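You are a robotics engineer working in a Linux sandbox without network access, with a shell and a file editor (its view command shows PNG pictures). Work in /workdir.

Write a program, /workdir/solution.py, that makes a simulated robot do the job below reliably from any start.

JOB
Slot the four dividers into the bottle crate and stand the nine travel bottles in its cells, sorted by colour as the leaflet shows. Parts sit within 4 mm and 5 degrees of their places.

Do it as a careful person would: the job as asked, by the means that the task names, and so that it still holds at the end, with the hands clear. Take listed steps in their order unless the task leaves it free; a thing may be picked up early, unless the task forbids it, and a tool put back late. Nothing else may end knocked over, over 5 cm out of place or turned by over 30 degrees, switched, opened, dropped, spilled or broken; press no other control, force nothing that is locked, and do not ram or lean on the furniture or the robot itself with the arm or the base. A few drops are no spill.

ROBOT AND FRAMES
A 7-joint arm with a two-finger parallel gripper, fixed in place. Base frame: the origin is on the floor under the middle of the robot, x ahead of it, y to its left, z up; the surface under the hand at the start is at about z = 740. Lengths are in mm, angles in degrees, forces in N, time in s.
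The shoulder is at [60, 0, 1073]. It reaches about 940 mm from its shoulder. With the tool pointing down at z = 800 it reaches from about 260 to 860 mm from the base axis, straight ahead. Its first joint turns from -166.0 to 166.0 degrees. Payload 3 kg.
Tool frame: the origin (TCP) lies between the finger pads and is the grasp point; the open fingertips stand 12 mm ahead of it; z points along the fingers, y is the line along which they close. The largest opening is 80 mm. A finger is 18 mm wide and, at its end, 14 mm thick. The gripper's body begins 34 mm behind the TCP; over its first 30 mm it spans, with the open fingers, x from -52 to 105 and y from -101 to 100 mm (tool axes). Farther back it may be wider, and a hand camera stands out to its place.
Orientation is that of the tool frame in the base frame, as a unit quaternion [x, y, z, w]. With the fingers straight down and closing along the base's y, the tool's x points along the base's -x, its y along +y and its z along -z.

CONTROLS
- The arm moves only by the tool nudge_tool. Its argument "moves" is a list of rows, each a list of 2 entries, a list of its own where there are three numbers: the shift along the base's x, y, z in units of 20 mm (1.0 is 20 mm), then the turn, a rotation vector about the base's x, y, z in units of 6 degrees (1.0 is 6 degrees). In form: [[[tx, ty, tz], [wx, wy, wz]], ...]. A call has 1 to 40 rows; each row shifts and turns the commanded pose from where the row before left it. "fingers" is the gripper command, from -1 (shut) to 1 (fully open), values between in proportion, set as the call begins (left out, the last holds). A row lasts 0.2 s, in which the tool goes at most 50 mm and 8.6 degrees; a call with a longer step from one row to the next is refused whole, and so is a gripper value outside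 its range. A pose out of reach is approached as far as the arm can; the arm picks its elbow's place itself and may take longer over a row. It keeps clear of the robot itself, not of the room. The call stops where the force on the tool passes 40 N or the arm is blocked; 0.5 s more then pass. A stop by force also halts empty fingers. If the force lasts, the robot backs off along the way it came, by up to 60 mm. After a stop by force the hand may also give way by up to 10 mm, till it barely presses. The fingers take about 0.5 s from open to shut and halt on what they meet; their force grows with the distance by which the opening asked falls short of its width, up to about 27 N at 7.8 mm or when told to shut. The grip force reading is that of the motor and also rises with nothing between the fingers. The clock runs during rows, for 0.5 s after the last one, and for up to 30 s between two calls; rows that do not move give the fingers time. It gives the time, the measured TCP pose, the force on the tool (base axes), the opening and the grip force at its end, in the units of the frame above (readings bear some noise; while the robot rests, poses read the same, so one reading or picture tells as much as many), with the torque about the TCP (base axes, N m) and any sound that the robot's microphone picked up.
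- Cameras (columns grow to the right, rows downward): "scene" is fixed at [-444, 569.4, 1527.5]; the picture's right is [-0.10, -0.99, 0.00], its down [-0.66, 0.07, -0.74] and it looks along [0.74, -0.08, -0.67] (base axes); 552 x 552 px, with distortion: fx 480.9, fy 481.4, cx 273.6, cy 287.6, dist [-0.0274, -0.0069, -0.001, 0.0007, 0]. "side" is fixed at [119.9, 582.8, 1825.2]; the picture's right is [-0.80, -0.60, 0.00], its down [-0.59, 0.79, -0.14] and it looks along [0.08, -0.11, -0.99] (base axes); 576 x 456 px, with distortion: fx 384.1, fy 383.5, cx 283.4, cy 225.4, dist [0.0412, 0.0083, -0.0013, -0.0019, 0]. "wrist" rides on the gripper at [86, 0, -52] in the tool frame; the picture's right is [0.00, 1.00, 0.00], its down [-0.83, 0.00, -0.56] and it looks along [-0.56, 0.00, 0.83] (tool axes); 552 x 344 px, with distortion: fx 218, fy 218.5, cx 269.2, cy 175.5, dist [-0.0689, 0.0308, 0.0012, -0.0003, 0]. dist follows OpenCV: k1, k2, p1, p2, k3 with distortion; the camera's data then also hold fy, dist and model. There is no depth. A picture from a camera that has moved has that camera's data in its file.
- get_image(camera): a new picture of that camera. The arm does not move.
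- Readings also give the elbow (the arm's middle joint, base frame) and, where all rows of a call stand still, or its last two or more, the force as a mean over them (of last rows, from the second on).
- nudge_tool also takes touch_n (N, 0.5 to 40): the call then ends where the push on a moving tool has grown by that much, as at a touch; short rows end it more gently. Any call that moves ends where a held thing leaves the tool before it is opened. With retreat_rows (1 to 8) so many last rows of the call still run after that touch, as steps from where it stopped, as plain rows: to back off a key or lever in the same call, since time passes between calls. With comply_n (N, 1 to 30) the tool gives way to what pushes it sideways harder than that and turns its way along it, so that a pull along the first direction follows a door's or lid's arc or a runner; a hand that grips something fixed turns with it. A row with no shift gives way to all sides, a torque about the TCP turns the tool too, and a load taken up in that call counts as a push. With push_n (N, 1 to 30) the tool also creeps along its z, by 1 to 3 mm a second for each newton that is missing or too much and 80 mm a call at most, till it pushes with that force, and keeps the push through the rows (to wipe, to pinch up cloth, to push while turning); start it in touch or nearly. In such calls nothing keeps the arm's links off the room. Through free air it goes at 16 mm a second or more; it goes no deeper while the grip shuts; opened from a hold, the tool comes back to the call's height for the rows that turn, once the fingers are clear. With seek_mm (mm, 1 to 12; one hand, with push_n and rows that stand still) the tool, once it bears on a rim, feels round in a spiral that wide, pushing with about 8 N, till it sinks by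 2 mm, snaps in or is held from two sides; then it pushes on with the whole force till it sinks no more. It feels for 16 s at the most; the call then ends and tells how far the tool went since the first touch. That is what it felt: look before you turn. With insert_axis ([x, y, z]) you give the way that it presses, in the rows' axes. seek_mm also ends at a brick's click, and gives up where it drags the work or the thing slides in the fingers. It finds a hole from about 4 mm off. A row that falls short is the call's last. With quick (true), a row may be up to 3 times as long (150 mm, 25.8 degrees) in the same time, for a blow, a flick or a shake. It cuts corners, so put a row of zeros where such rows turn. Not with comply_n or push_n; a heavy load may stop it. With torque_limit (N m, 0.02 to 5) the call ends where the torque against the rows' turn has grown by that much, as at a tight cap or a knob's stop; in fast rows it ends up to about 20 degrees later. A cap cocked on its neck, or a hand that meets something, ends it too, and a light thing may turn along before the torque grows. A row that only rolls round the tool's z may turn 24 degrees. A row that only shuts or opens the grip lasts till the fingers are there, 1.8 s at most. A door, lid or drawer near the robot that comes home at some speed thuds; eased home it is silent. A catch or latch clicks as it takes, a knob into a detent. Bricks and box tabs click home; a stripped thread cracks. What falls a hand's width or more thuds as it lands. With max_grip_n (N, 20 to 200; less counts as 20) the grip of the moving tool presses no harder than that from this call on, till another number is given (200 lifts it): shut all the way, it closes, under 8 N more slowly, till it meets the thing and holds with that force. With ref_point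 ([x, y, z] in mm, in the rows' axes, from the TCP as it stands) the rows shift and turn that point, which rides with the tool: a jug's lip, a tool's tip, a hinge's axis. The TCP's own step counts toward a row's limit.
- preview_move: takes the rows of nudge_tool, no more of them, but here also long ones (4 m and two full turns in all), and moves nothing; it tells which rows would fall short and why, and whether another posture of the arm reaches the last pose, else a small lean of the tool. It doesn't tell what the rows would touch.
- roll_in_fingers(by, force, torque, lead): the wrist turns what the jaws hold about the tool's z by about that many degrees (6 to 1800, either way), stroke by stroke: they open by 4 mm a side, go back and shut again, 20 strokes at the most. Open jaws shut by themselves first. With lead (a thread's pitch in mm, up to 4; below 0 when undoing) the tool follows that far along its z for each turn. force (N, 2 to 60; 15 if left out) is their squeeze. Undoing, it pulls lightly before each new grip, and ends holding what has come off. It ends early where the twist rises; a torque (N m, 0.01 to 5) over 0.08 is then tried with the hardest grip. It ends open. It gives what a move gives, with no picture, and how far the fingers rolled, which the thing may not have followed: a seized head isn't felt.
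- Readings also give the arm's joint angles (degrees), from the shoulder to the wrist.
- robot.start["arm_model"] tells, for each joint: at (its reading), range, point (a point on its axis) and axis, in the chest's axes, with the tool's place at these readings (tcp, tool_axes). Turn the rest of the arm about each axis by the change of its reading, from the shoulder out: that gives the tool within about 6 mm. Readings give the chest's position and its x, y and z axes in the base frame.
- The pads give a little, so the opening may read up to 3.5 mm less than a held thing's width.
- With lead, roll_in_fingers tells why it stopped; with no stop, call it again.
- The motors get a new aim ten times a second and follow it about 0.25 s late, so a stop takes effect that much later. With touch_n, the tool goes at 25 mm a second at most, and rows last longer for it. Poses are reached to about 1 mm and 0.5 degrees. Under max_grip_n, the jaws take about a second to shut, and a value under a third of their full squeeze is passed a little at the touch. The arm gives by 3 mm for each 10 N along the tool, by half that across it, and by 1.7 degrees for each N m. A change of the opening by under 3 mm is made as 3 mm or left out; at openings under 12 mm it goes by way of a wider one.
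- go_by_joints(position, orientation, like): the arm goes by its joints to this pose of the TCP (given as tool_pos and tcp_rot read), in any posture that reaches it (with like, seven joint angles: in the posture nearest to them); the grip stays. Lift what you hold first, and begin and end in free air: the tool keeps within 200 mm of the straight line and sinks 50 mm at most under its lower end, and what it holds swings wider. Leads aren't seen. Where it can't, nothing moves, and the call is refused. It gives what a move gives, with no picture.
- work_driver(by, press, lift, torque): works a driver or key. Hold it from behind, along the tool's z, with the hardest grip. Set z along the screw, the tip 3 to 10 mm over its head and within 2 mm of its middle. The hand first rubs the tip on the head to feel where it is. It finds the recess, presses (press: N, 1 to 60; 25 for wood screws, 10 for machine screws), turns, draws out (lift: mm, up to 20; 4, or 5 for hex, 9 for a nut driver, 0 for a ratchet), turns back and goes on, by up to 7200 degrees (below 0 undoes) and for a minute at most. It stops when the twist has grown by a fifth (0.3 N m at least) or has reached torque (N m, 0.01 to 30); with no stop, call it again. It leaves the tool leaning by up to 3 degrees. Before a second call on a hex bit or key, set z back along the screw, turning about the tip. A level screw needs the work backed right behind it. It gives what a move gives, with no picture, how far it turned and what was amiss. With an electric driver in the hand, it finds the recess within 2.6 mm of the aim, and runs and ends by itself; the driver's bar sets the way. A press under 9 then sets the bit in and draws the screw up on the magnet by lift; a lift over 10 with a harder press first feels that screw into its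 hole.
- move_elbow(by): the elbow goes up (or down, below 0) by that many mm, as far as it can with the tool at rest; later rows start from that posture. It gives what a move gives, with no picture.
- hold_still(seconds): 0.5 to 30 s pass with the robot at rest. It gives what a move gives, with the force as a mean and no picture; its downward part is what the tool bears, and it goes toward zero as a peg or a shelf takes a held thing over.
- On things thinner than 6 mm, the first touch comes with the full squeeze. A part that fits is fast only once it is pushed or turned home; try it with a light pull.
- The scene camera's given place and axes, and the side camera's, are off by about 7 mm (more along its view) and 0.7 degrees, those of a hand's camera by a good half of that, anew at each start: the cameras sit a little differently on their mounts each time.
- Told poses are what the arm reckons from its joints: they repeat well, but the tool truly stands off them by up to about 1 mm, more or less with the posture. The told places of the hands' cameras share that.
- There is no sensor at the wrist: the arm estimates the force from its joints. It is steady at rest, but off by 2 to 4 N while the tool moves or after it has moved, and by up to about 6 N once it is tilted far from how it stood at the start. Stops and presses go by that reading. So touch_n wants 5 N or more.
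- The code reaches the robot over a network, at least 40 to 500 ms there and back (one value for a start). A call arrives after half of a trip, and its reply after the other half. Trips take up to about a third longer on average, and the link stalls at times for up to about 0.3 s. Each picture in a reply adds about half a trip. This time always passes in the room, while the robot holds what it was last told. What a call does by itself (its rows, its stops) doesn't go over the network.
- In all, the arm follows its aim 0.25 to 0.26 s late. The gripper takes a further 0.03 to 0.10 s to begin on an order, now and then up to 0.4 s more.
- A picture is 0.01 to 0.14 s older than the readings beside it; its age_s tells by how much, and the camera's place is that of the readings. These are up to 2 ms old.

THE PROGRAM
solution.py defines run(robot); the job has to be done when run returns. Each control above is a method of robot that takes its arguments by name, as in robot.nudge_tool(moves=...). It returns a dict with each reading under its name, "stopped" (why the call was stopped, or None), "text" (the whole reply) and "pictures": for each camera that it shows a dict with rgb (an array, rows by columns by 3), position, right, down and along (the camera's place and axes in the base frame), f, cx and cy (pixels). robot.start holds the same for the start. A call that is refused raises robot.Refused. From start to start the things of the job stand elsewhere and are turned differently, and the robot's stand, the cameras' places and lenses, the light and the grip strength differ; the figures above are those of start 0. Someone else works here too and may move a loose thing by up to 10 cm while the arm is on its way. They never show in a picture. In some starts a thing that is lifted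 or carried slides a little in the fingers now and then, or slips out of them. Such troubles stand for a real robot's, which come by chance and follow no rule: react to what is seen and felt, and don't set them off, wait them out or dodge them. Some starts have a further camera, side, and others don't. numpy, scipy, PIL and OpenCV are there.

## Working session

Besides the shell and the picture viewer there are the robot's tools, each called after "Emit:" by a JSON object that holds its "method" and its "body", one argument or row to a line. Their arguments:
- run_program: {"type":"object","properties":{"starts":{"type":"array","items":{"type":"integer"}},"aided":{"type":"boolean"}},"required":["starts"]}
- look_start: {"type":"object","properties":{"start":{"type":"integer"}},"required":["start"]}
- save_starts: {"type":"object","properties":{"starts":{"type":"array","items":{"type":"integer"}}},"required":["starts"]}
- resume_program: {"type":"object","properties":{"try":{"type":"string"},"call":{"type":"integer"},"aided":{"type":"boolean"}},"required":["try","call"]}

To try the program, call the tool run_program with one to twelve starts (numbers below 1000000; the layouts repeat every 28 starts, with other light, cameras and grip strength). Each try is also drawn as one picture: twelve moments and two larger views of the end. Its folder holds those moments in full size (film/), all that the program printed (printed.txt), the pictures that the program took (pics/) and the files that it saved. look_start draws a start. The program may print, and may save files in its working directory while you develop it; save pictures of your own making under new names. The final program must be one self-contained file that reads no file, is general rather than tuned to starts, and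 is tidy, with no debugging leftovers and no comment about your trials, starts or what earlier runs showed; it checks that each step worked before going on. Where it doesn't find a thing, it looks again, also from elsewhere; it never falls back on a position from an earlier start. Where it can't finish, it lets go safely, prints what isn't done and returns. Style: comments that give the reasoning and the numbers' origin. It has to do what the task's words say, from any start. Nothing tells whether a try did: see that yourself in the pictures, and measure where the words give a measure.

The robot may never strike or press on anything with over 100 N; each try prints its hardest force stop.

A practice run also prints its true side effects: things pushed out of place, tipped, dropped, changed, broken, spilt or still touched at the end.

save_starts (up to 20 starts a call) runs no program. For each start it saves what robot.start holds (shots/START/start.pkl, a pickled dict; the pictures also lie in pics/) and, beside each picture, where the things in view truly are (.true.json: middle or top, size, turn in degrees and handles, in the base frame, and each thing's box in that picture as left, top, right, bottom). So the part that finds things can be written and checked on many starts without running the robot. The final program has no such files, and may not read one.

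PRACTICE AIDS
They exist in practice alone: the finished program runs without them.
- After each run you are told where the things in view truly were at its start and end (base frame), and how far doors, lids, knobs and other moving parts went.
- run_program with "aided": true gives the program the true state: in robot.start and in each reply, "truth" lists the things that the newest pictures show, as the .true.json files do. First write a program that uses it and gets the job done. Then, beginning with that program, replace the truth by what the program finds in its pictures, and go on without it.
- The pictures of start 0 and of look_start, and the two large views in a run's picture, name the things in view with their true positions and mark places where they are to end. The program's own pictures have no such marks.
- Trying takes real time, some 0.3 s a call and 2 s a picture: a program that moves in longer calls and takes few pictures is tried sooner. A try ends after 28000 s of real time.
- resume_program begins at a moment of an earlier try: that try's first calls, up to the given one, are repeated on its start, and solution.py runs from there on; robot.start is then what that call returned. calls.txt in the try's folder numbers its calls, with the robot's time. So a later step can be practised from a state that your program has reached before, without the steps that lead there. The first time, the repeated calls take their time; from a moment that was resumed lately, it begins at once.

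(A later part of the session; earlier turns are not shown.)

View /workdir/tmp/a.png

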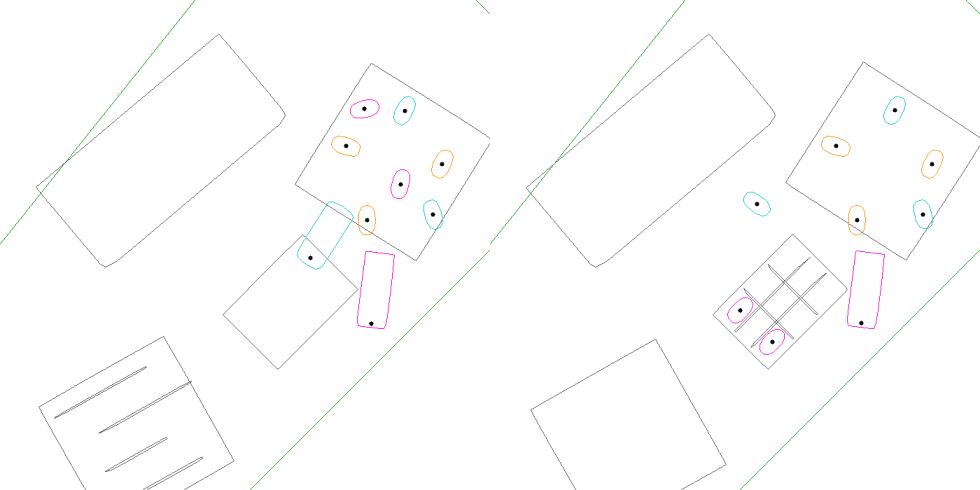

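```bash
cd /workdir; wc -l src/*.py; cat src/00_head.py src/10_geom.py src/20_shapes.py
```

```text
    35 src/00_head.py
    85 src/10_geom.py
   298 src/20_shapes.py
   143 src/30_view.py
   109 src/35_fit.py
   286 src/40_find.py
   157 src/50_arm.py
   362 src/60_plan.py
   172 src/70_world.py
   153 src/75_scout.py
   289 src/80_job.py
  2089 total
"""Slot the four dividers into the bottle crate and stand the nine bottles in its cells.

The program keeps a 3-D model of everything on the table and fits it to pictures of the
wrist camera. It looks again before every grip and after every step, and takes its next
step from what it has seen, so that moved, slipped and fallen things are dealt with in the
same way as those that lie about at the start.

Lengths are in mm, angles in degrees, forces in N. A pose is a 4 x 4 matrix in the base frame.
"""
import copy
import functools
import itertools
from collections import Counter, namedtuple

import cv2
import numpy as np
from scipy import ndimage
from scipy.spatial import ConvexHull
from scipy.spatial.transform import Rotation

# The leaflet: long dividers, short dividers, then one colour of bottle after the other,
# each in its column, from left to right as seen from the crate's labelled side.
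DIVIDERS = ("long", "short")
COLOURS = ("pink", "teal", "orange")
# The places in the order of filling. A finger does not fit between two bottles, so a column's
# middle cell comes last: until then it has room for a finger.
PLACES = [(kind, side) for kind in DIVIDERS for side in (1, -1)] + [(kind, row) for kind in COLOURS for row in (1, -1, 0)]

NOMINAL_TABLE = 740.0   # from the robot's description; measured anew on the crate


class Trouble(Exception):
    """A step did not go as planned; the program looks again and plans anew."""


# ---------------------------------------------------------------------------- poses

X, Y, Z = np.eye(3)
inverse = np.linalg.inv


def pose(position=(0, 0, 0), rotation=None):
    result = np.eye(4)
    result[:3, 3] = position
    if rotation is not None:
        result[:3, :3] = rotation
    return result


def shift(x=0.0, y=0.0, z=0.0):
    return pose((x, y, z))


def turn(axis, angle):
    return pose(rotation=Rotation.from_rotvec(np.radians(angle) * np.asarray(axis, float)).as_matrix())


def upright(x, y, z, yaw):
    return shift(x, y, z) @ turn(Z, yaw)


def apply(frame, points):
    return np.asarray(points, float) @ frame[:3, :3].T + frame[:3, 3]


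def rotation_vector(frame):
    return Rotation.from_matrix(frame[:3, :3]).as_rotvec(degrees=True)


def step_pose(step):
    """The pose for six numbers: a shift and a rotation vector."""
    return pose(step[:3], Rotation.from_rotvec(step[3:], degrees=True).as_matrix())


def step_between(start, end):
    """Shift and rotation vector from one pose to another, in the base's axes."""
    return np.r_[end[:3, 3] - start[:3, 3], rotation_vector(end @ inverse(start))]


def stepped(start, step):
    """The pose that is reached by such a step."""
    return shift(*(start[:3, 3] + step[:3])) @ step_pose(np.r_[0, 0, 0, step[3:]]) @ pose(rotation=start[:3, :3])


def gap_between(start, end):
    """Distance and angle between two poses."""
    step = step_between(start, end)
    return np.linalg.norm(step[:3]), np.linalg.norm(step[3:])


def heading(vector):
    return np.degrees(np.arctan2(vector[1], vector[0]))


def wrap(angle, period=360.0):
    return (angle + period / 2) % period - period / 2


def tilt_of(frame):
    """Angle between a frame's z and the vertical."""
    return np.degrees(np.arccos(np.clip(frame[2, 2], -1, 1)))


def unit(vectors):
    return vectors / np.maximum(np.linalg.norm(vectors, axis=-1, keepdims=True), 1e-9)


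def lattice(*axes):
    """All combinations of the given values, one in each row."""
    return np.stack(np.meshgrid(*axes, indexing="ij"), -1).reshape(-1, len(axes)).astype(float)


def pointing_down(position, yaw, lean=0.0):
    """A tool pose with the fingers down and the camera looking toward the heading `yaw`.

    At a lean of 34 the camera looks straight down; at 0 the fingers do.
    """
    return upright(*position, yaw) @ turn(Y, 180 + lean)


# ---------------------------------------------------------------------------- shapes

class Convex:
    """A convex solid, given by its corners."""

    def __init__(self, corners):
        self.corners = np.asarray(corners, float)
        planes = np.unique(ConvexHull(self.corners).equations.round(5), axis=0)
        self.normals, self.offsets = planes[:, :3], planes[:, 3]
        self.centre = self.corners.mean(0)
        self.radius = np.linalg.norm(self.corners - self.centre, axis=1).max()

    def distance(self, points):
        """Below 0 inside; outside never more than the true distance."""
        return (points @ self.normals.T + self.offsets).max(-1)

    def hides(self, eye, points, margin):
        """Whether the solid, grown by `margin`, lies between the eye and each point."""
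        start = self.normals @ eye + self.offsets - margin
        rate = (points - eye) @ self.normals.T
        crossing = -start / np.where(np.abs(rate) < 1e-9, 1e-9, rate)
        enter = np.where(rate < 0, crossing, 0).max(-1)
        leave = np.where(rate >= 0, crossing, 1).min(-1)
        return enter < leave

    def surface(self, spacing):
        """Points on all edges and faces, at most `spacing` apart."""
        points = []
        for a, b, c in self.corners[ConvexHull(self.corners).simplices]:
            n = int(max(np.linalg.norm(b - a), np.linalg.norm(c - a), np.linalg.norm(c - b)) / spacing) + 1
            weights = lattice(range(n + 1), range(n + 1)) / n
            points.append(a + weights[weights.sum(1) < 1.001] @ np.array([b - a, c - a]))
        points = np.vstack([self.corners] + points)
        return points[np.unique((points / (0.7 * spacing)).round(), axis=0, return_index=True)[1]]


@functools.lru_cache(maxsize=256)
def skin_of(parts):
    """Points on the surface of some convex parts, closer together on the small ones."""
    return np.vstack([part.surface(np.clip(part.radius / 7, 4, 25)) for part in parts])


def box(xs, ys, zs):
    return Convex(lattice(xs, ys, zs))


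def both(half):
    return (-half, half)


def outline_of(corners, eye, spacing):
    """Points along a convex solid's outline as seen from the eye, and their directions.

    The directions run so that the solid lies on their right in a picture.
    """
    along = unit(corners.mean(0) - eye)
    right = unit(np.cross(along, [0.31, 0.57, 0.76]))
    seen = (corners - eye) @ np.c_[right, np.cross(along, right), along]
    flat = (seen[:, :2] / np.maximum(seen[:, 2:], 1.0)).astype(np.float32)
    ring = corners[cv2.convexHull(1000 * flat, returnPoints=False).ravel()]
    return along_line(np.vstack([ring, ring[:1]]), spacing)


def along_line(line, spacing):
    """Evenly spaced points on a polyline, and its direction at each."""
    line = np.asarray(line, float)
    pieces = np.diff(line, axis=0)
    ends = np.r_[0, np.cumsum(np.linalg.norm(pieces, axis=1))]
    count = max(1, round(ends[-1] / spacing))
    at = (np.arange(count) + 0.5) * ends[-1] / count
    piece = np.clip(np.searchsorted(ends, at) - 1, 0, len(pieces) - 1)
    directions = unit(pieces[piece])
    return line[piece] + (at - ends[piece])[:, None] * directions, directions


class Thing:
    """Something in the room: convex parts in a frame of its own, and that frame's pose.

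    `edges` gives what a camera at `eye` (in the thing's frame) should see of it, as a list of
    (points, directions, colour class on the right of the direction or None).
    """

    parts = ()
    colour = None
    HAZE = 0.0      # by how much glare may make its outline seem to swell or shrink

    def __init__(self, frame):
        self.frame = frame

    @property
    def position(self):
        return self.frame[:3, 3]

    @property
    def stands(self):
        return tilt_of(self.frame) < 8

    @property
    def skin(self):
        return apply(self.frame, skin_of(self.parts))

    def at(self, frame):
        """A copy in another pose."""
        twin = copy.copy(self)
        twin.frame = frame
        return twin

    def distance(self, points):
        local = apply(inverse(self.frame), points)
        return np.min([part.distance(local) for part in self.parts], axis=0)

    def hides(self, eye, points, margin=0.0):
        back = inverse(self.frame)
        eye, points = apply(back, eye), apply(back, points)
        hidden = np.zeros(len(points), bool)
        rays = unit(points - eye)
        for part in self.parts:
            near = np.linalg.norm(np.cross(rays, part.centre - eye), axis=1) < part.radius + 2 * abs(margin)
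            if near.any():
                hidden[near] |= part.hides(eye, points[near], margin)
        return hidden

    def edges(self, eye, spacing):
        return [(*outline_of(self.parts[0].corners, eye, spacing), self.colour)]


class Table:
    """As much of the table top as was seen."""

    def __init__(self, points):
        self.height = NOMINAL_TABLE
        self.low, self.high = points[:, :2].min(0), points[:, :2].max(0)
        ring = points[ConvexHull(points[:, :2]).vertices, :2]
        self.outline = Convex([(x, y, z) for x, y in ring for z in both(1e4)])

    def inset(self, points):
        """How far inside the table's edge points lie, given by x and y."""
        return -self.outline.distance(np.c_[points[:, :2], np.zeros(len(points))])


class Board(Thing):
    """A parts board; its frame lies in the middle of its underside."""

    HALF, HEIGHT = 128.0, 8.0
    parts = (box(both(HALF), both(HALF), (0, HEIGHT)),)
    colour = "board"


class Leaflet(Thing):
    """The leaflet's stand; its frame lies in the middle of the sheet's foot, y to the back."""

    HALF, RUN, HEIGHT = 210.0, 150.0, 265.0
    SHEET = np.array([(-HALF, 0, 0), (HALF, 0, 0), (HALF, RUN, HEIGHT), (-HALF, RUN, HEIGHT)])
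    parts = (Convex(np.vstack([SHEET, lattice(both(HALF + 3), (-5, 188), [0])])),)     # with its base plate
    colour = "neutral"

    def edges(self, eye, spacing):
        return [(*outline_of(self.SHEET, eye, 2 * spacing), self.colour)]


class Crate(Thing):
    """The crate; its frame lies in the middle of its underside, with the label toward -y.

    All sizes were measured in pictures. The grooves lie half a pitch to either side of the
    middle, and the cells a whole pitch apart.
    """

    HALF_X, HALF_Y, HEIGHT, WALL, FLOOR = 100.8, 69.3, 54.0, 10.8, 9.0
    PITCH_X, PITCH_Y, GROOVE_WIDTH = 61.0, 40.0, 4.4
    OUTSIDE = box(both(HALF_X), both(HALF_Y), (0, HEIGHT))
    parts = (box((HALF_X - WALL, HALF_X), both(HALF_Y), (0, HEIGHT)),
             box((-HALF_X, WALL - HALF_X), both(HALF_Y), (0, HEIGHT)),
             box(both(HALF_X), (HALF_Y - WALL, HALF_Y), (0, HEIGHT)),
             box(both(HALF_X), (-HALF_Y, WALL - HALF_Y), (0, HEIGHT)),
             box(both(HALF_X), both(HALF_Y), (0, FLOOR)))
    colour = "wood"

    def edges(self, eye, spacing):
        points, directions = outline_of(self.OUTSIDE.corners, eye, spacing)
        # Contact shadows blur the foot, so only the rim and the upright corners count.
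        result = [(points[points[:, 2] > 8], directions[points[:, 2] > 8], self.colour)]
        walls = ((0, self.HALF_X, self.HALF_Y, self.PITCH_Y), (90, self.HALF_Y, self.HALF_X, self.PITCH_X))
        for (angle, out, side, pitch), back in itertools.product(walls, (0, 180)):
            wall = shift(z=self.HEIGHT) @ turn(Z, angle + back)
            face, end = out - self.WALL, side - self.WALL - 2
            near, far = (pitch - self.GROOVE_WIDTH) / 2, (pitch + self.GROOVE_WIDTH) / 2
            lines = [[(face, a, 0), (face, b, 0)] for a, b in ((-end, -far - 2), (2 - near, near - 2), (far + 2, end))]
            if apply(inverse(wall), eye)[0] > out + 15:
                lines.append([(out, 2 - side, 0), (out, side - 2, 0)])
            result += [(*along_line(apply(wall, line), spacing), None) for line in lines]
        return result

    def place(self, kind, index):
        """The pose in which a part belongs; see PLACES."""
        if kind == "long":
            return self.frame @ shift(0, index * self.PITCH_Y / 2, self.FLOOR + Divider.HEIGHT)
        if kind == "short":
            return self.frame @ upright(index * self.PITCH_X / 2, 0, self.FLOOR + Divider.HEIGHT, 90)
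        column = COLOURS.index(kind) - 1
        return self.frame @ shift(column * self.PITCH_X, index * self.PITCH_Y, self.FLOOR + Bottle.HALF)


class Divider(Thing):
    """A divider; its frame lies in the middle of its upper edge, x along it and z up."""

    HEIGHT, THICKNESS, CHAMFER = 70.0, 3.0, 2.0
    LENGTHS = {"long": 188.0, "short": 125.0}
    colour = "neutral"

    def __init__(self, frame, kind):
        super().__init__(frame)
        self.kind, self.half = kind, self.LENGTHS[kind] / 2
        self.name = kind + " divider"
        self.foot = lattice(both(self.half), [0], [-self.HEIGHT])
        ends = lattice(both(self.half), both(self.THICKNESS / 2), (self.CHAMFER - self.HEIGHT, -self.CHAMFER))
        rims = lattice(both(self.half - self.CHAMFER), both(self.THICKNESS / 2), (-self.HEIGHT, 0))
        self.parts = (Convex(np.vstack([ends, rims])),)

    def edges(self, eye, spacing):
        """Seen edge-on, only the 3 mm of its lower corner tell where along itself it is, so they count several times."""
        result = super().edges(eye, spacing)
        if abs(eye[0]) > self.half and abs(eye[1]) < 0.2 * eye[2]:
            side = np.sign(eye[0])
            corner = lattice([side * self.half], np.linspace(-0.6, 0.6, 6), [self.CHAMFER - self.HEIGHT])
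            result.append((corner, np.tile(-side * Y, (len(corner), 1)), self.colour))
        return result


def oblong(scale, z, count=32):
    """A ring round a bottle: a superellipse of 52 x 30 mm, shrunk by `scale`."""
    angle = np.arange(count) * 2 * np.pi / count
    x, y = np.cos(angle), np.sin(angle)
    size = scale / (np.abs(x) ** 2.7 + np.abs(y) ** 2.7) ** (1 / 2.7)
    return np.c_[26 * x * size, 15 * y * size, np.full(count, z)]


class Bottle(Thing):
    """A bottle; its frame lies in its middle, x along its width and z toward the cap."""

    HALF, WIDTH, THICKNESS, SHOULDER = 66.5, 52.0, 30.0, 42.7
    PROFILE = ((0.83, -HALF), (0.975, 4 - HALF), (0.975, SHOULDER), (0.945, 58.5), (0.87, 66.2))   # as seen
    HAZE = 0.8
    LABEL = (19.3, 11.5, -47.0, 27.0)    # x and y of its upright edges, its foot and its top
    SKIN = np.vstack([oblong(*ring) for ring in PROFILE])
    foot = lattice(both(20), [0], [-HALF])
    parts = (Convex(np.vstack([oblong(*ring, 16) for ring in ((1, -HALF), (1, HALF - 10), (0.9, HALF))])),)

    def __init__(self, frame, colour):
        super().__init__(frame)
        self.kind = self.colour = colour
        self.name = f"{colour} bottle"

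    def edges(self, eye, spacing):
        points, directions = outline_of(self.SKIN, eye, spacing)
        body, cap = points[:, 2] < self.SHOULDER - 2, points[:, 2] > self.SHOULDER + 2
        result = [(points[cap], directions[cap], "neutral")]
        if self.colour == "orange":     # the others have no label that is paler than their body
            half, depth, foot, top = self.LABEL
            body &= (np.abs(points[:, 0]) > half + 1) | (points[:, 2] < foot - 3) | (points[:, 2] > top + 3)
            for x, y in lattice(both(half), both(depth)):
                if unit(eye[:2] - (x, y)) @ unit(np.array([x / 3, y])) > 0.1:
                    result.append((*along_line([(x, y, foot), (x, y, top)][::1 if x * y > 0 else -1], spacing), self.colour))
        result.append((points[body], directions[body], self.colour))
        for ring, colour in ((self.PROFILE[2], self.colour), (self.PROFILE[-1], None)):
            ring = oblong(*ring)
            points, directions = along_line(np.vstack([ring, ring[:1]]), 0.7 * spacing)
            facing = np.sum(np.cross(directions, Z) * unit(eye - points), axis=1) > 0.2
            if colour or eye[2] > self.HALF + 15:
                result.append((points[facing], directions[facing], colour))
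        return result


@functools.lru_cache(maxsize=None)
def finger_parts(opening):
    inner = opening / 2
    tip = lattice(both(9), (inner, inner + 14), (-7, 12))
    root = np.vstack([lattice(both(9), (inner + 7, inner + 15), [-7]),
                      lattice(both(10.5), (inner + 12, inner + 27), (-34, -22))])
    return tuple(Convex(corners * [1, side, 1]) for corners in (tip, root) for side in (-1, 1))


class Hand(Thing):
    """The gripper in the tool frame, as described and as measured in side views."""

    HOUSING = box(both(21), both(101), (-112, -34))
    REST = (box((-53, -21), both(22), (-84, -44)),       # the box on the housing's back
            box((74, 108), both(16), (-82, -42)),        # the camera
            box((21, 80), both(8), (-100, -64)),         # its bracket
            box(both(45), both(45), (-260, -100)),       # the wrist
            box(both(45), (-90, -45), (-152, -108)))     # its handle

    def __init__(self, frame, opening, whole=True):
        """Unless `whole`, only the parts that the wrist camera can see."""
        super().__init__(frame)
        self.fingers = finger_parts(round(opening))
        self.parts = self.fingers + (self.HOUSING,) + (self.REST if whole else ())
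```

```bash
cd /workdir; cat src/30_view.py src/35_fit.py
```

```text
# ---------------------------------------------------------------------------- pictures

CLASSES = COLOURS + ("table", "board", "wood", "tan", "neutral")


def ramp(values, zero, one):
    return np.clip((values - zero) / (one - zero), 0, 1)


class View:
    """A picture of the wrist camera, with its colour classes; `riders` are the hand and what it holds."""

    def __init__(self, picture, lens, riders):
        self.told = pose(picture["position"], np.c_[picture["right"], picture["down"], picture["along"]])
        self.lens, self.riders = lens, riders
        self.focal = np.array([picture["f"], picture.get("fy", picture["f"])])
        self.middle = np.array([picture["cx"], picture["cy"]])
        self.distortion = np.asarray(picture.get("dist", np.zeros(5)), float)
        rgb = picture["rgb"].astype(np.float32)
        self.size = np.array(rgb.shape[1::-1])
        self.rgb = cv2.GaussianBlur(rgb, (0, 0), 0.7)
        self.classes = self.classify(np.log(cv2.GaussianBlur(rgb, (0, 0), 1.0) + 4))
        self.masked = None

    def classify(self, logs):
        """For each colour class a map from 0 to 1.

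        Ratios of red and blue to green hardly change in a shadow. They are taken relative to
        the green table top, which cancels the colour cast. The bounds lie midway between
        the clusters that the things form in that plane.
        """
        red, blue = logs[..., 0] - logs[..., 1], logs[..., 2] - logs[..., 1]
        greenish = (red < -0.04) & (red > -0.3) & (blue < 0) & (blue > -0.33) & (logs[..., 1] > 4.3)
        if self.lens.table_colour:
            reference = self.lens.table_colour
        elif greenish.any():
            reference = tuple(np.median(plane[greenish]) for plane in (red, blue))
        else:
            reference = (-0.15, -0.15)
        if greenish.mean() > 0.1:
            self.lens.table_colour = reference
        red, blue = red - reference[0], blue - reference[1]
        bright = ramp(logs[..., 0] - np.percentile(logs[..., 1], 75), -0.55, -0.35)   # unlike the crate's inside
        lit = ramp(logs.max(-1), 3.0, 3.5)
        warm = ramp(red, 0.31, 0.38) * ramp(blue + 0.25 * red, 0.08, -0.02)
        pale = ramp(red, 0.06, 0.12) * ramp(red, 0.38, 0.31)
        tint = red - blue
        return {"table": ramp(red, -0.14, -0.08) * ramp(red, 0.12, 0.06) * ramp(blue, 0.14, 0.08) * lit,
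                "teal": ramp(red, -0.10, -0.20) * lit,
                "pink": ramp(red, 0.36, 0.48) * ramp(blue + 0.25 * red, 0.02, 0.12) * lit,
                "orange": warm * ramp(tint, 0.75, 0.95) * bright,
                "wood": warm,
                "tan": warm,
                "board": pale * ramp(tint, 0.27, 0.35) * ramp(blue + 1.5 * red, 0.03, 0.13) * lit,
                "neutral": pale * ramp(tint, 0.35, 0.27) * lit}

    @property
    def frame(self):
        return self.told @ self.lens.correction

    @property
    def eye(self):
        return self.frame[:3, 3]

    def project(self, points):
        """Pixels for points of the base frame, and whether each lies in the picture."""
        seen = apply(inverse(self.frame), points)
        flat = seen[..., :2] / np.maximum(seen[..., 2:], 1e-3)
        limit = 1.3 * np.linalg.norm(self.size / 2 / self.focal)
        ahead = np.linalg.norm(flat, axis=-1) < limit
        x, y = np.moveaxis(np.clip(flat, -limit, limit), -1, 0)
        k1, k2, p1, p2, k3 = self.distortion
        r2 = x * x + y * y
        radial = 1 + r2 * (k1 + r2 * (k2 + r2 * k3))
        bent = np.stack([x * radial + 2 * p1 * x * y + p2 * (r2 + 2 * x * x),
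                         y * radial + p1 * (r2 + 2 * y * y) + 2 * p2 * x * y], -1)
        pixels = bent * self.focal + self.middle
        return pixels, ahead & np.all((pixels > 2) & (pixels < self.size - 3), axis=-1)

    def sees(self, points, things=(), margin=1.5):
        """Pixels for the points, and whether each is in the picture with nothing before it."""
        pixels, visible = self.project(points)
        eye = self.eye
        for thing in things:
            visible[visible] = ~thing.hides(eye, points[visible], margin)
        for rider in self.riders:
            visible[visible] = ~rider.hides(eye, points[visible], 2.0)
        return pixels, visible

    def covered_by(self, thing, parts):
        """The pixels that some convex parts of a thing cover."""
        mask = np.zeros(self.size[::-1], np.uint8)
        for part in parts:
            pixels, _ = self.project(apply(thing.frame, skin_of((part,))))
            cv2.fillConvexPoly(mask, cv2.convexHull(pixels.round().astype(np.int32)), 1)
        return mask

    def set_apart(self, crate):
        """Leave as tan only the warm colours that the crate does not account for."""
        covered = cv2.dilate(self.covered_by(crate, [Crate.OUTSIDE]), np.ones((7, 7)))
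        self.classes["tan"] = self.classes["wood"] * (1 - covered)

    def read(self, points, names):
        """Colour classes where distant points appear, and whether they do appear, clear of the hand."""
        if self.masked is None:
            covered = sum(self.covered_by(rider, rider.parts) for rider in self.riders)
            self.masked = cv2.dilate(covered, np.ones((13, 13))) > 0
        pixels, inside = self.project(points)
        column, row = np.moveaxis(np.clip(pixels + 0.5, 0, self.size - 1).astype(int), -1, 0)
        return np.array([self.classes[name][row, column] for name in names]), inside & ~self.masked[row, column]

    def find_edges(self, pixels, normals, reach, colour):
        """How far along its normal each edge lies from its pixel, and how clear it is (0 to 1).

        `colour`, if given, is the class expected behind the edge and not in front of it.
        """
        offsets = np.arange(-reach - 2, reach + 2.1, 0.5)
        line = (pixels[:, None] + offsets[:, None] * normals[:, None]).astype(np.float32)
        sideways = (normals[:, None, ::-1] * [1.2, -1.2]).astype(np.float32)
        profile = sum(cv2.remap(self.rgb, line + k * sideways, None, cv2.INTER_CUBIC, borderMode=cv2.BORDER_REPLICATE)
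                      for k in (-1, 0, 1)) / 3
        slope = np.linalg.norm(np.gradient(profile, 0.5, axis=1), axis=-1)
        clarity = slope / (profile.mean(-1) + 30)
        clarity = (clarity / (clarity + 0.06))[:, 4:-4]
        if colour:
            share = cv2.remap(self.classes[colour], line, None, cv2.INTER_LINEAR)
            clarity *= 0.35 + 0.65 * share[:, :-8] * (1 - share[:, 8:])
        before, here, after = slope[:, 3:-5], slope[:, 4:-4], slope[:, 5:-3]
        clarity *= (here >= before) & (here > after) & (here > 2.5)
        best = np.argmax(clarity * np.exp(-0.5 * (offsets[4:-4] / reach) ** 2), axis=1)
        pick = np.arange(len(best)), best
        vertex = 0.25 * (before - after)[pick] / np.minimum((before - 2 * here + after)[pick], -1e-6)
        return offsets[4:-4][best] + np.clip(vertex, -0.25, 0.25), clarity[pick]


class Lens:
    """What is learnt about the wrist camera: its true place on its mount, and its colour cast."""

    def __init__(self):
        self.correction = np.eye(4)
        self.table_colour = None


# ---------------------------------------------------------------------------- fitting shapes to edges

# How far a fit may move a thing, as standard deviations along and about the thing's own axes.
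NEARBY = (10, 10, 10, 8, 8, 15)
UPRIGHT = (10, 10, 4, 0.3, 0.3, 15)
SLIDING = (30, 30, 0.01, 0.001, 0.001, 20)
IN_RACK = (30, 30, 0.5, 3, 0.1, 20)     # a divider may lean by some 3 degrees between its rails
IN_PLACE = (3, 3, 4, 1.5, 1.5, 4)
IN_CELL = (3, 3, 0.3, 0.2, 0.2, 4)
# These count in the base's and in the tool's axes. Flat pads fix a part sideways; along them it can slide and swing.
RESTING = (10, 10, 1, 0.5, 0.5, 15)
GRIPPED = {Divider: (3, 0.8, 0.8, 0.1, 0.2, 0.3), Bottle: (1.5, 0.7, 0.3, 0.2, 0.2, 3)}
SLID = {Divider: (4, 0.8, 3, 0.1, 2, 0.3), Bottle: (3, 0.7, 3, 0.5, 1, 3)}


def match_edges(thing, view, others, reach):
    """Pair the thing's visible edges with those in the picture, up to `reach` pixels away.

    Gives the points (base frame), how many pixels each moves across its edge for a mm along
    the base's axes, the pixels it is off, and the edges' clarity and colour class.
    """
    eye = view.eye
    spacing = np.clip(np.linalg.norm(thing.position - eye) / 50, 2.5, 8)
    groups = thing.edges(apply(inverse(thing.frame), eye), spacing)
    if reach > 5:   # from afar, edges with no colour to tell them by are too easily mixed up
        groups = [group for group in groups if group[2]]
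    points = apply(thing.frame, np.vstack([group[0] for group in groups]))
    directions = np.vstack([group[1] for group in groups]) @ thing.frame[:3, :3].T
    colours = np.concatenate([np.full(len(group[0]), group[2] or "") for group in groups])
    # Points are drawn toward the eye a little, so that what touches the thing does not hide it.
    lifted = points + 3 * unit(eye - points)
    pixels, visible = view.sees(lifted, [other for other in others if other is not thing], 1.0)
    visible[visible] = ~thing.hides(eye, lifted[visible], -0.7)
    points, directions, pixels, colours = points[visible], directions[visible], pixels[visible], colours[visible]
    rates = (view.project(points[:, None] + 0.1 * np.eye(3))[0] - pixels[:, None]) / 0.1
    normals = unit(np.einsum("ni,nij->nj", directions, rates))[:, ::-1] * [1, -1]
    off, clarity = np.zeros(len(points)), np.zeros(len(points))
    for colour in set(colours):
        same = colours == colour
        off[same], clarity[same] = view.find_edges(pixels[same], normals[same], reach, colour)
    return points, np.einsum("nij,nj->ni", rates, normals), off, clarity, colours


def influence(frame, points, rates):
    """How the pixels follow a small shift and turn along a frame's own axes."""
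    lever = np.radians(np.cross(points - frame[:3, 3], rates))
    return np.c_[rates @ frame[:3, :3], lever @ frame[:3, :3]]


def edge_weights(off, clarity, reach):
    """Wrong pairings are many, so their pull falls off fast beyond a third of the reach."""
    return clarity / (1 + (off / max(0.5, reach / 3)) ** 2) ** 2


def fit(thing, views, others, freedom, reaches=(8, 5, 3, 2, 2), about=None):
    """Move the thing till its edges lie on those in the views; gives the share that then do.

    It is held to its pose as loosely as `freedom` says, along and about the axes of the frame `about` or its own.
    """
    handle = about = thing.frame if about is None else about
    mount = inverse(about) @ thing.frame
    # Two more unknowns take up the haze of body and cap, which would else be taken for a change in distance.
    stiffness = np.diag(1 / np.square(np.r_[freedom, 1, 1]))
    step, share = np.zeros(8), 0.0
    for reach in reaches:
        matches = [match_edges(thing, view, others, reach) for view in views]
        points, rates, off, clarity, colours = (np.concatenate(column) for column in zip(*matches))
        if len(points) < 8:
            return 0.0
        haze = thing.HAZE * np.linalg.norm(rates, axis=1) + 0.3     # and 0.3 pixels of blur
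        rows = np.c_[influence(handle, points, rates), haze * np.isin(colours, COLOURS), haze * (colours == "neutral")]
        strayed = inverse(about) @ handle
        strayed = np.r_[strayed[:3, 3], rotation_vector(strayed), 0, 0]
        step[:6] = 0
        for _ in range(4):
            weighted = rows.T * edge_weights(off - rows @ step, clarity, reach)
            step = np.linalg.solve(weighted @ rows + stiffness, weighted @ off - stiffness @ strayed)
        handle = handle @ step_pose(step[:6])
        thing.frame = handle @ mount
        share = np.mean((np.abs(off - rows @ step) < 1.0) & (clarity > 0.1))
    return share


def calibrate(lens, crate, views, others):
    """Find the wrist camera's true place from views of the crate with the tool turned about.

    The unknowns are the camera's place on its mount (told to about 4 mm and 0.4 degrees), the
    crate's place on the level table, and a small error of the arm for each view.
    """
    spread = np.r_[[4] * 3, [0.5] * 3, 30, 30, 10, 0.001, 0.001, 20, ([0.3] * 3 + [0.03] * 3) * len(views)]
    for reach in (14, 10, 6, 4, 3, 2, 2):
        blocks, offs, clarities = [], [], []
        for index, view in enumerate(views):
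            points, rates, off, clarity, _ = match_edges(crate, view, others, reach)
            block = np.zeros((len(points), len(spread)))
            block[:, :6] = block[:, 12 + 6 * index:18 + 6 * index] = -influence(view.frame, points, rates)
            block[:, 6:12] = influence(crate.frame, points, rates)
            blocks.append(block), offs.append(off), clarities.append(clarity)
        rows, off, clarity = np.vstack(blocks), np.concatenate(offs), np.concatenate(clarities)
        strayed = np.r_[lens.correction[:3, 3], rotation_vector(lens.correction), np.zeros(len(spread) - 6)]
        step = np.zeros(len(spread))
        for _ in range(4):
            weighted = rows.T * 4 * edge_weights(off - rows @ step, clarity, reach)
            step = np.linalg.solve(weighted @ rows + np.diag(spread ** -2), weighted @ off - strayed / spread ** 2)
        lens.correction = lens.correction @ step_pose(step[:6])
        crate.frame = crate.frame @ step_pose(step[6:12])
    return np.mean((np.abs(off - rows @ step) < 1.0) & (clarity > 0.1))
```

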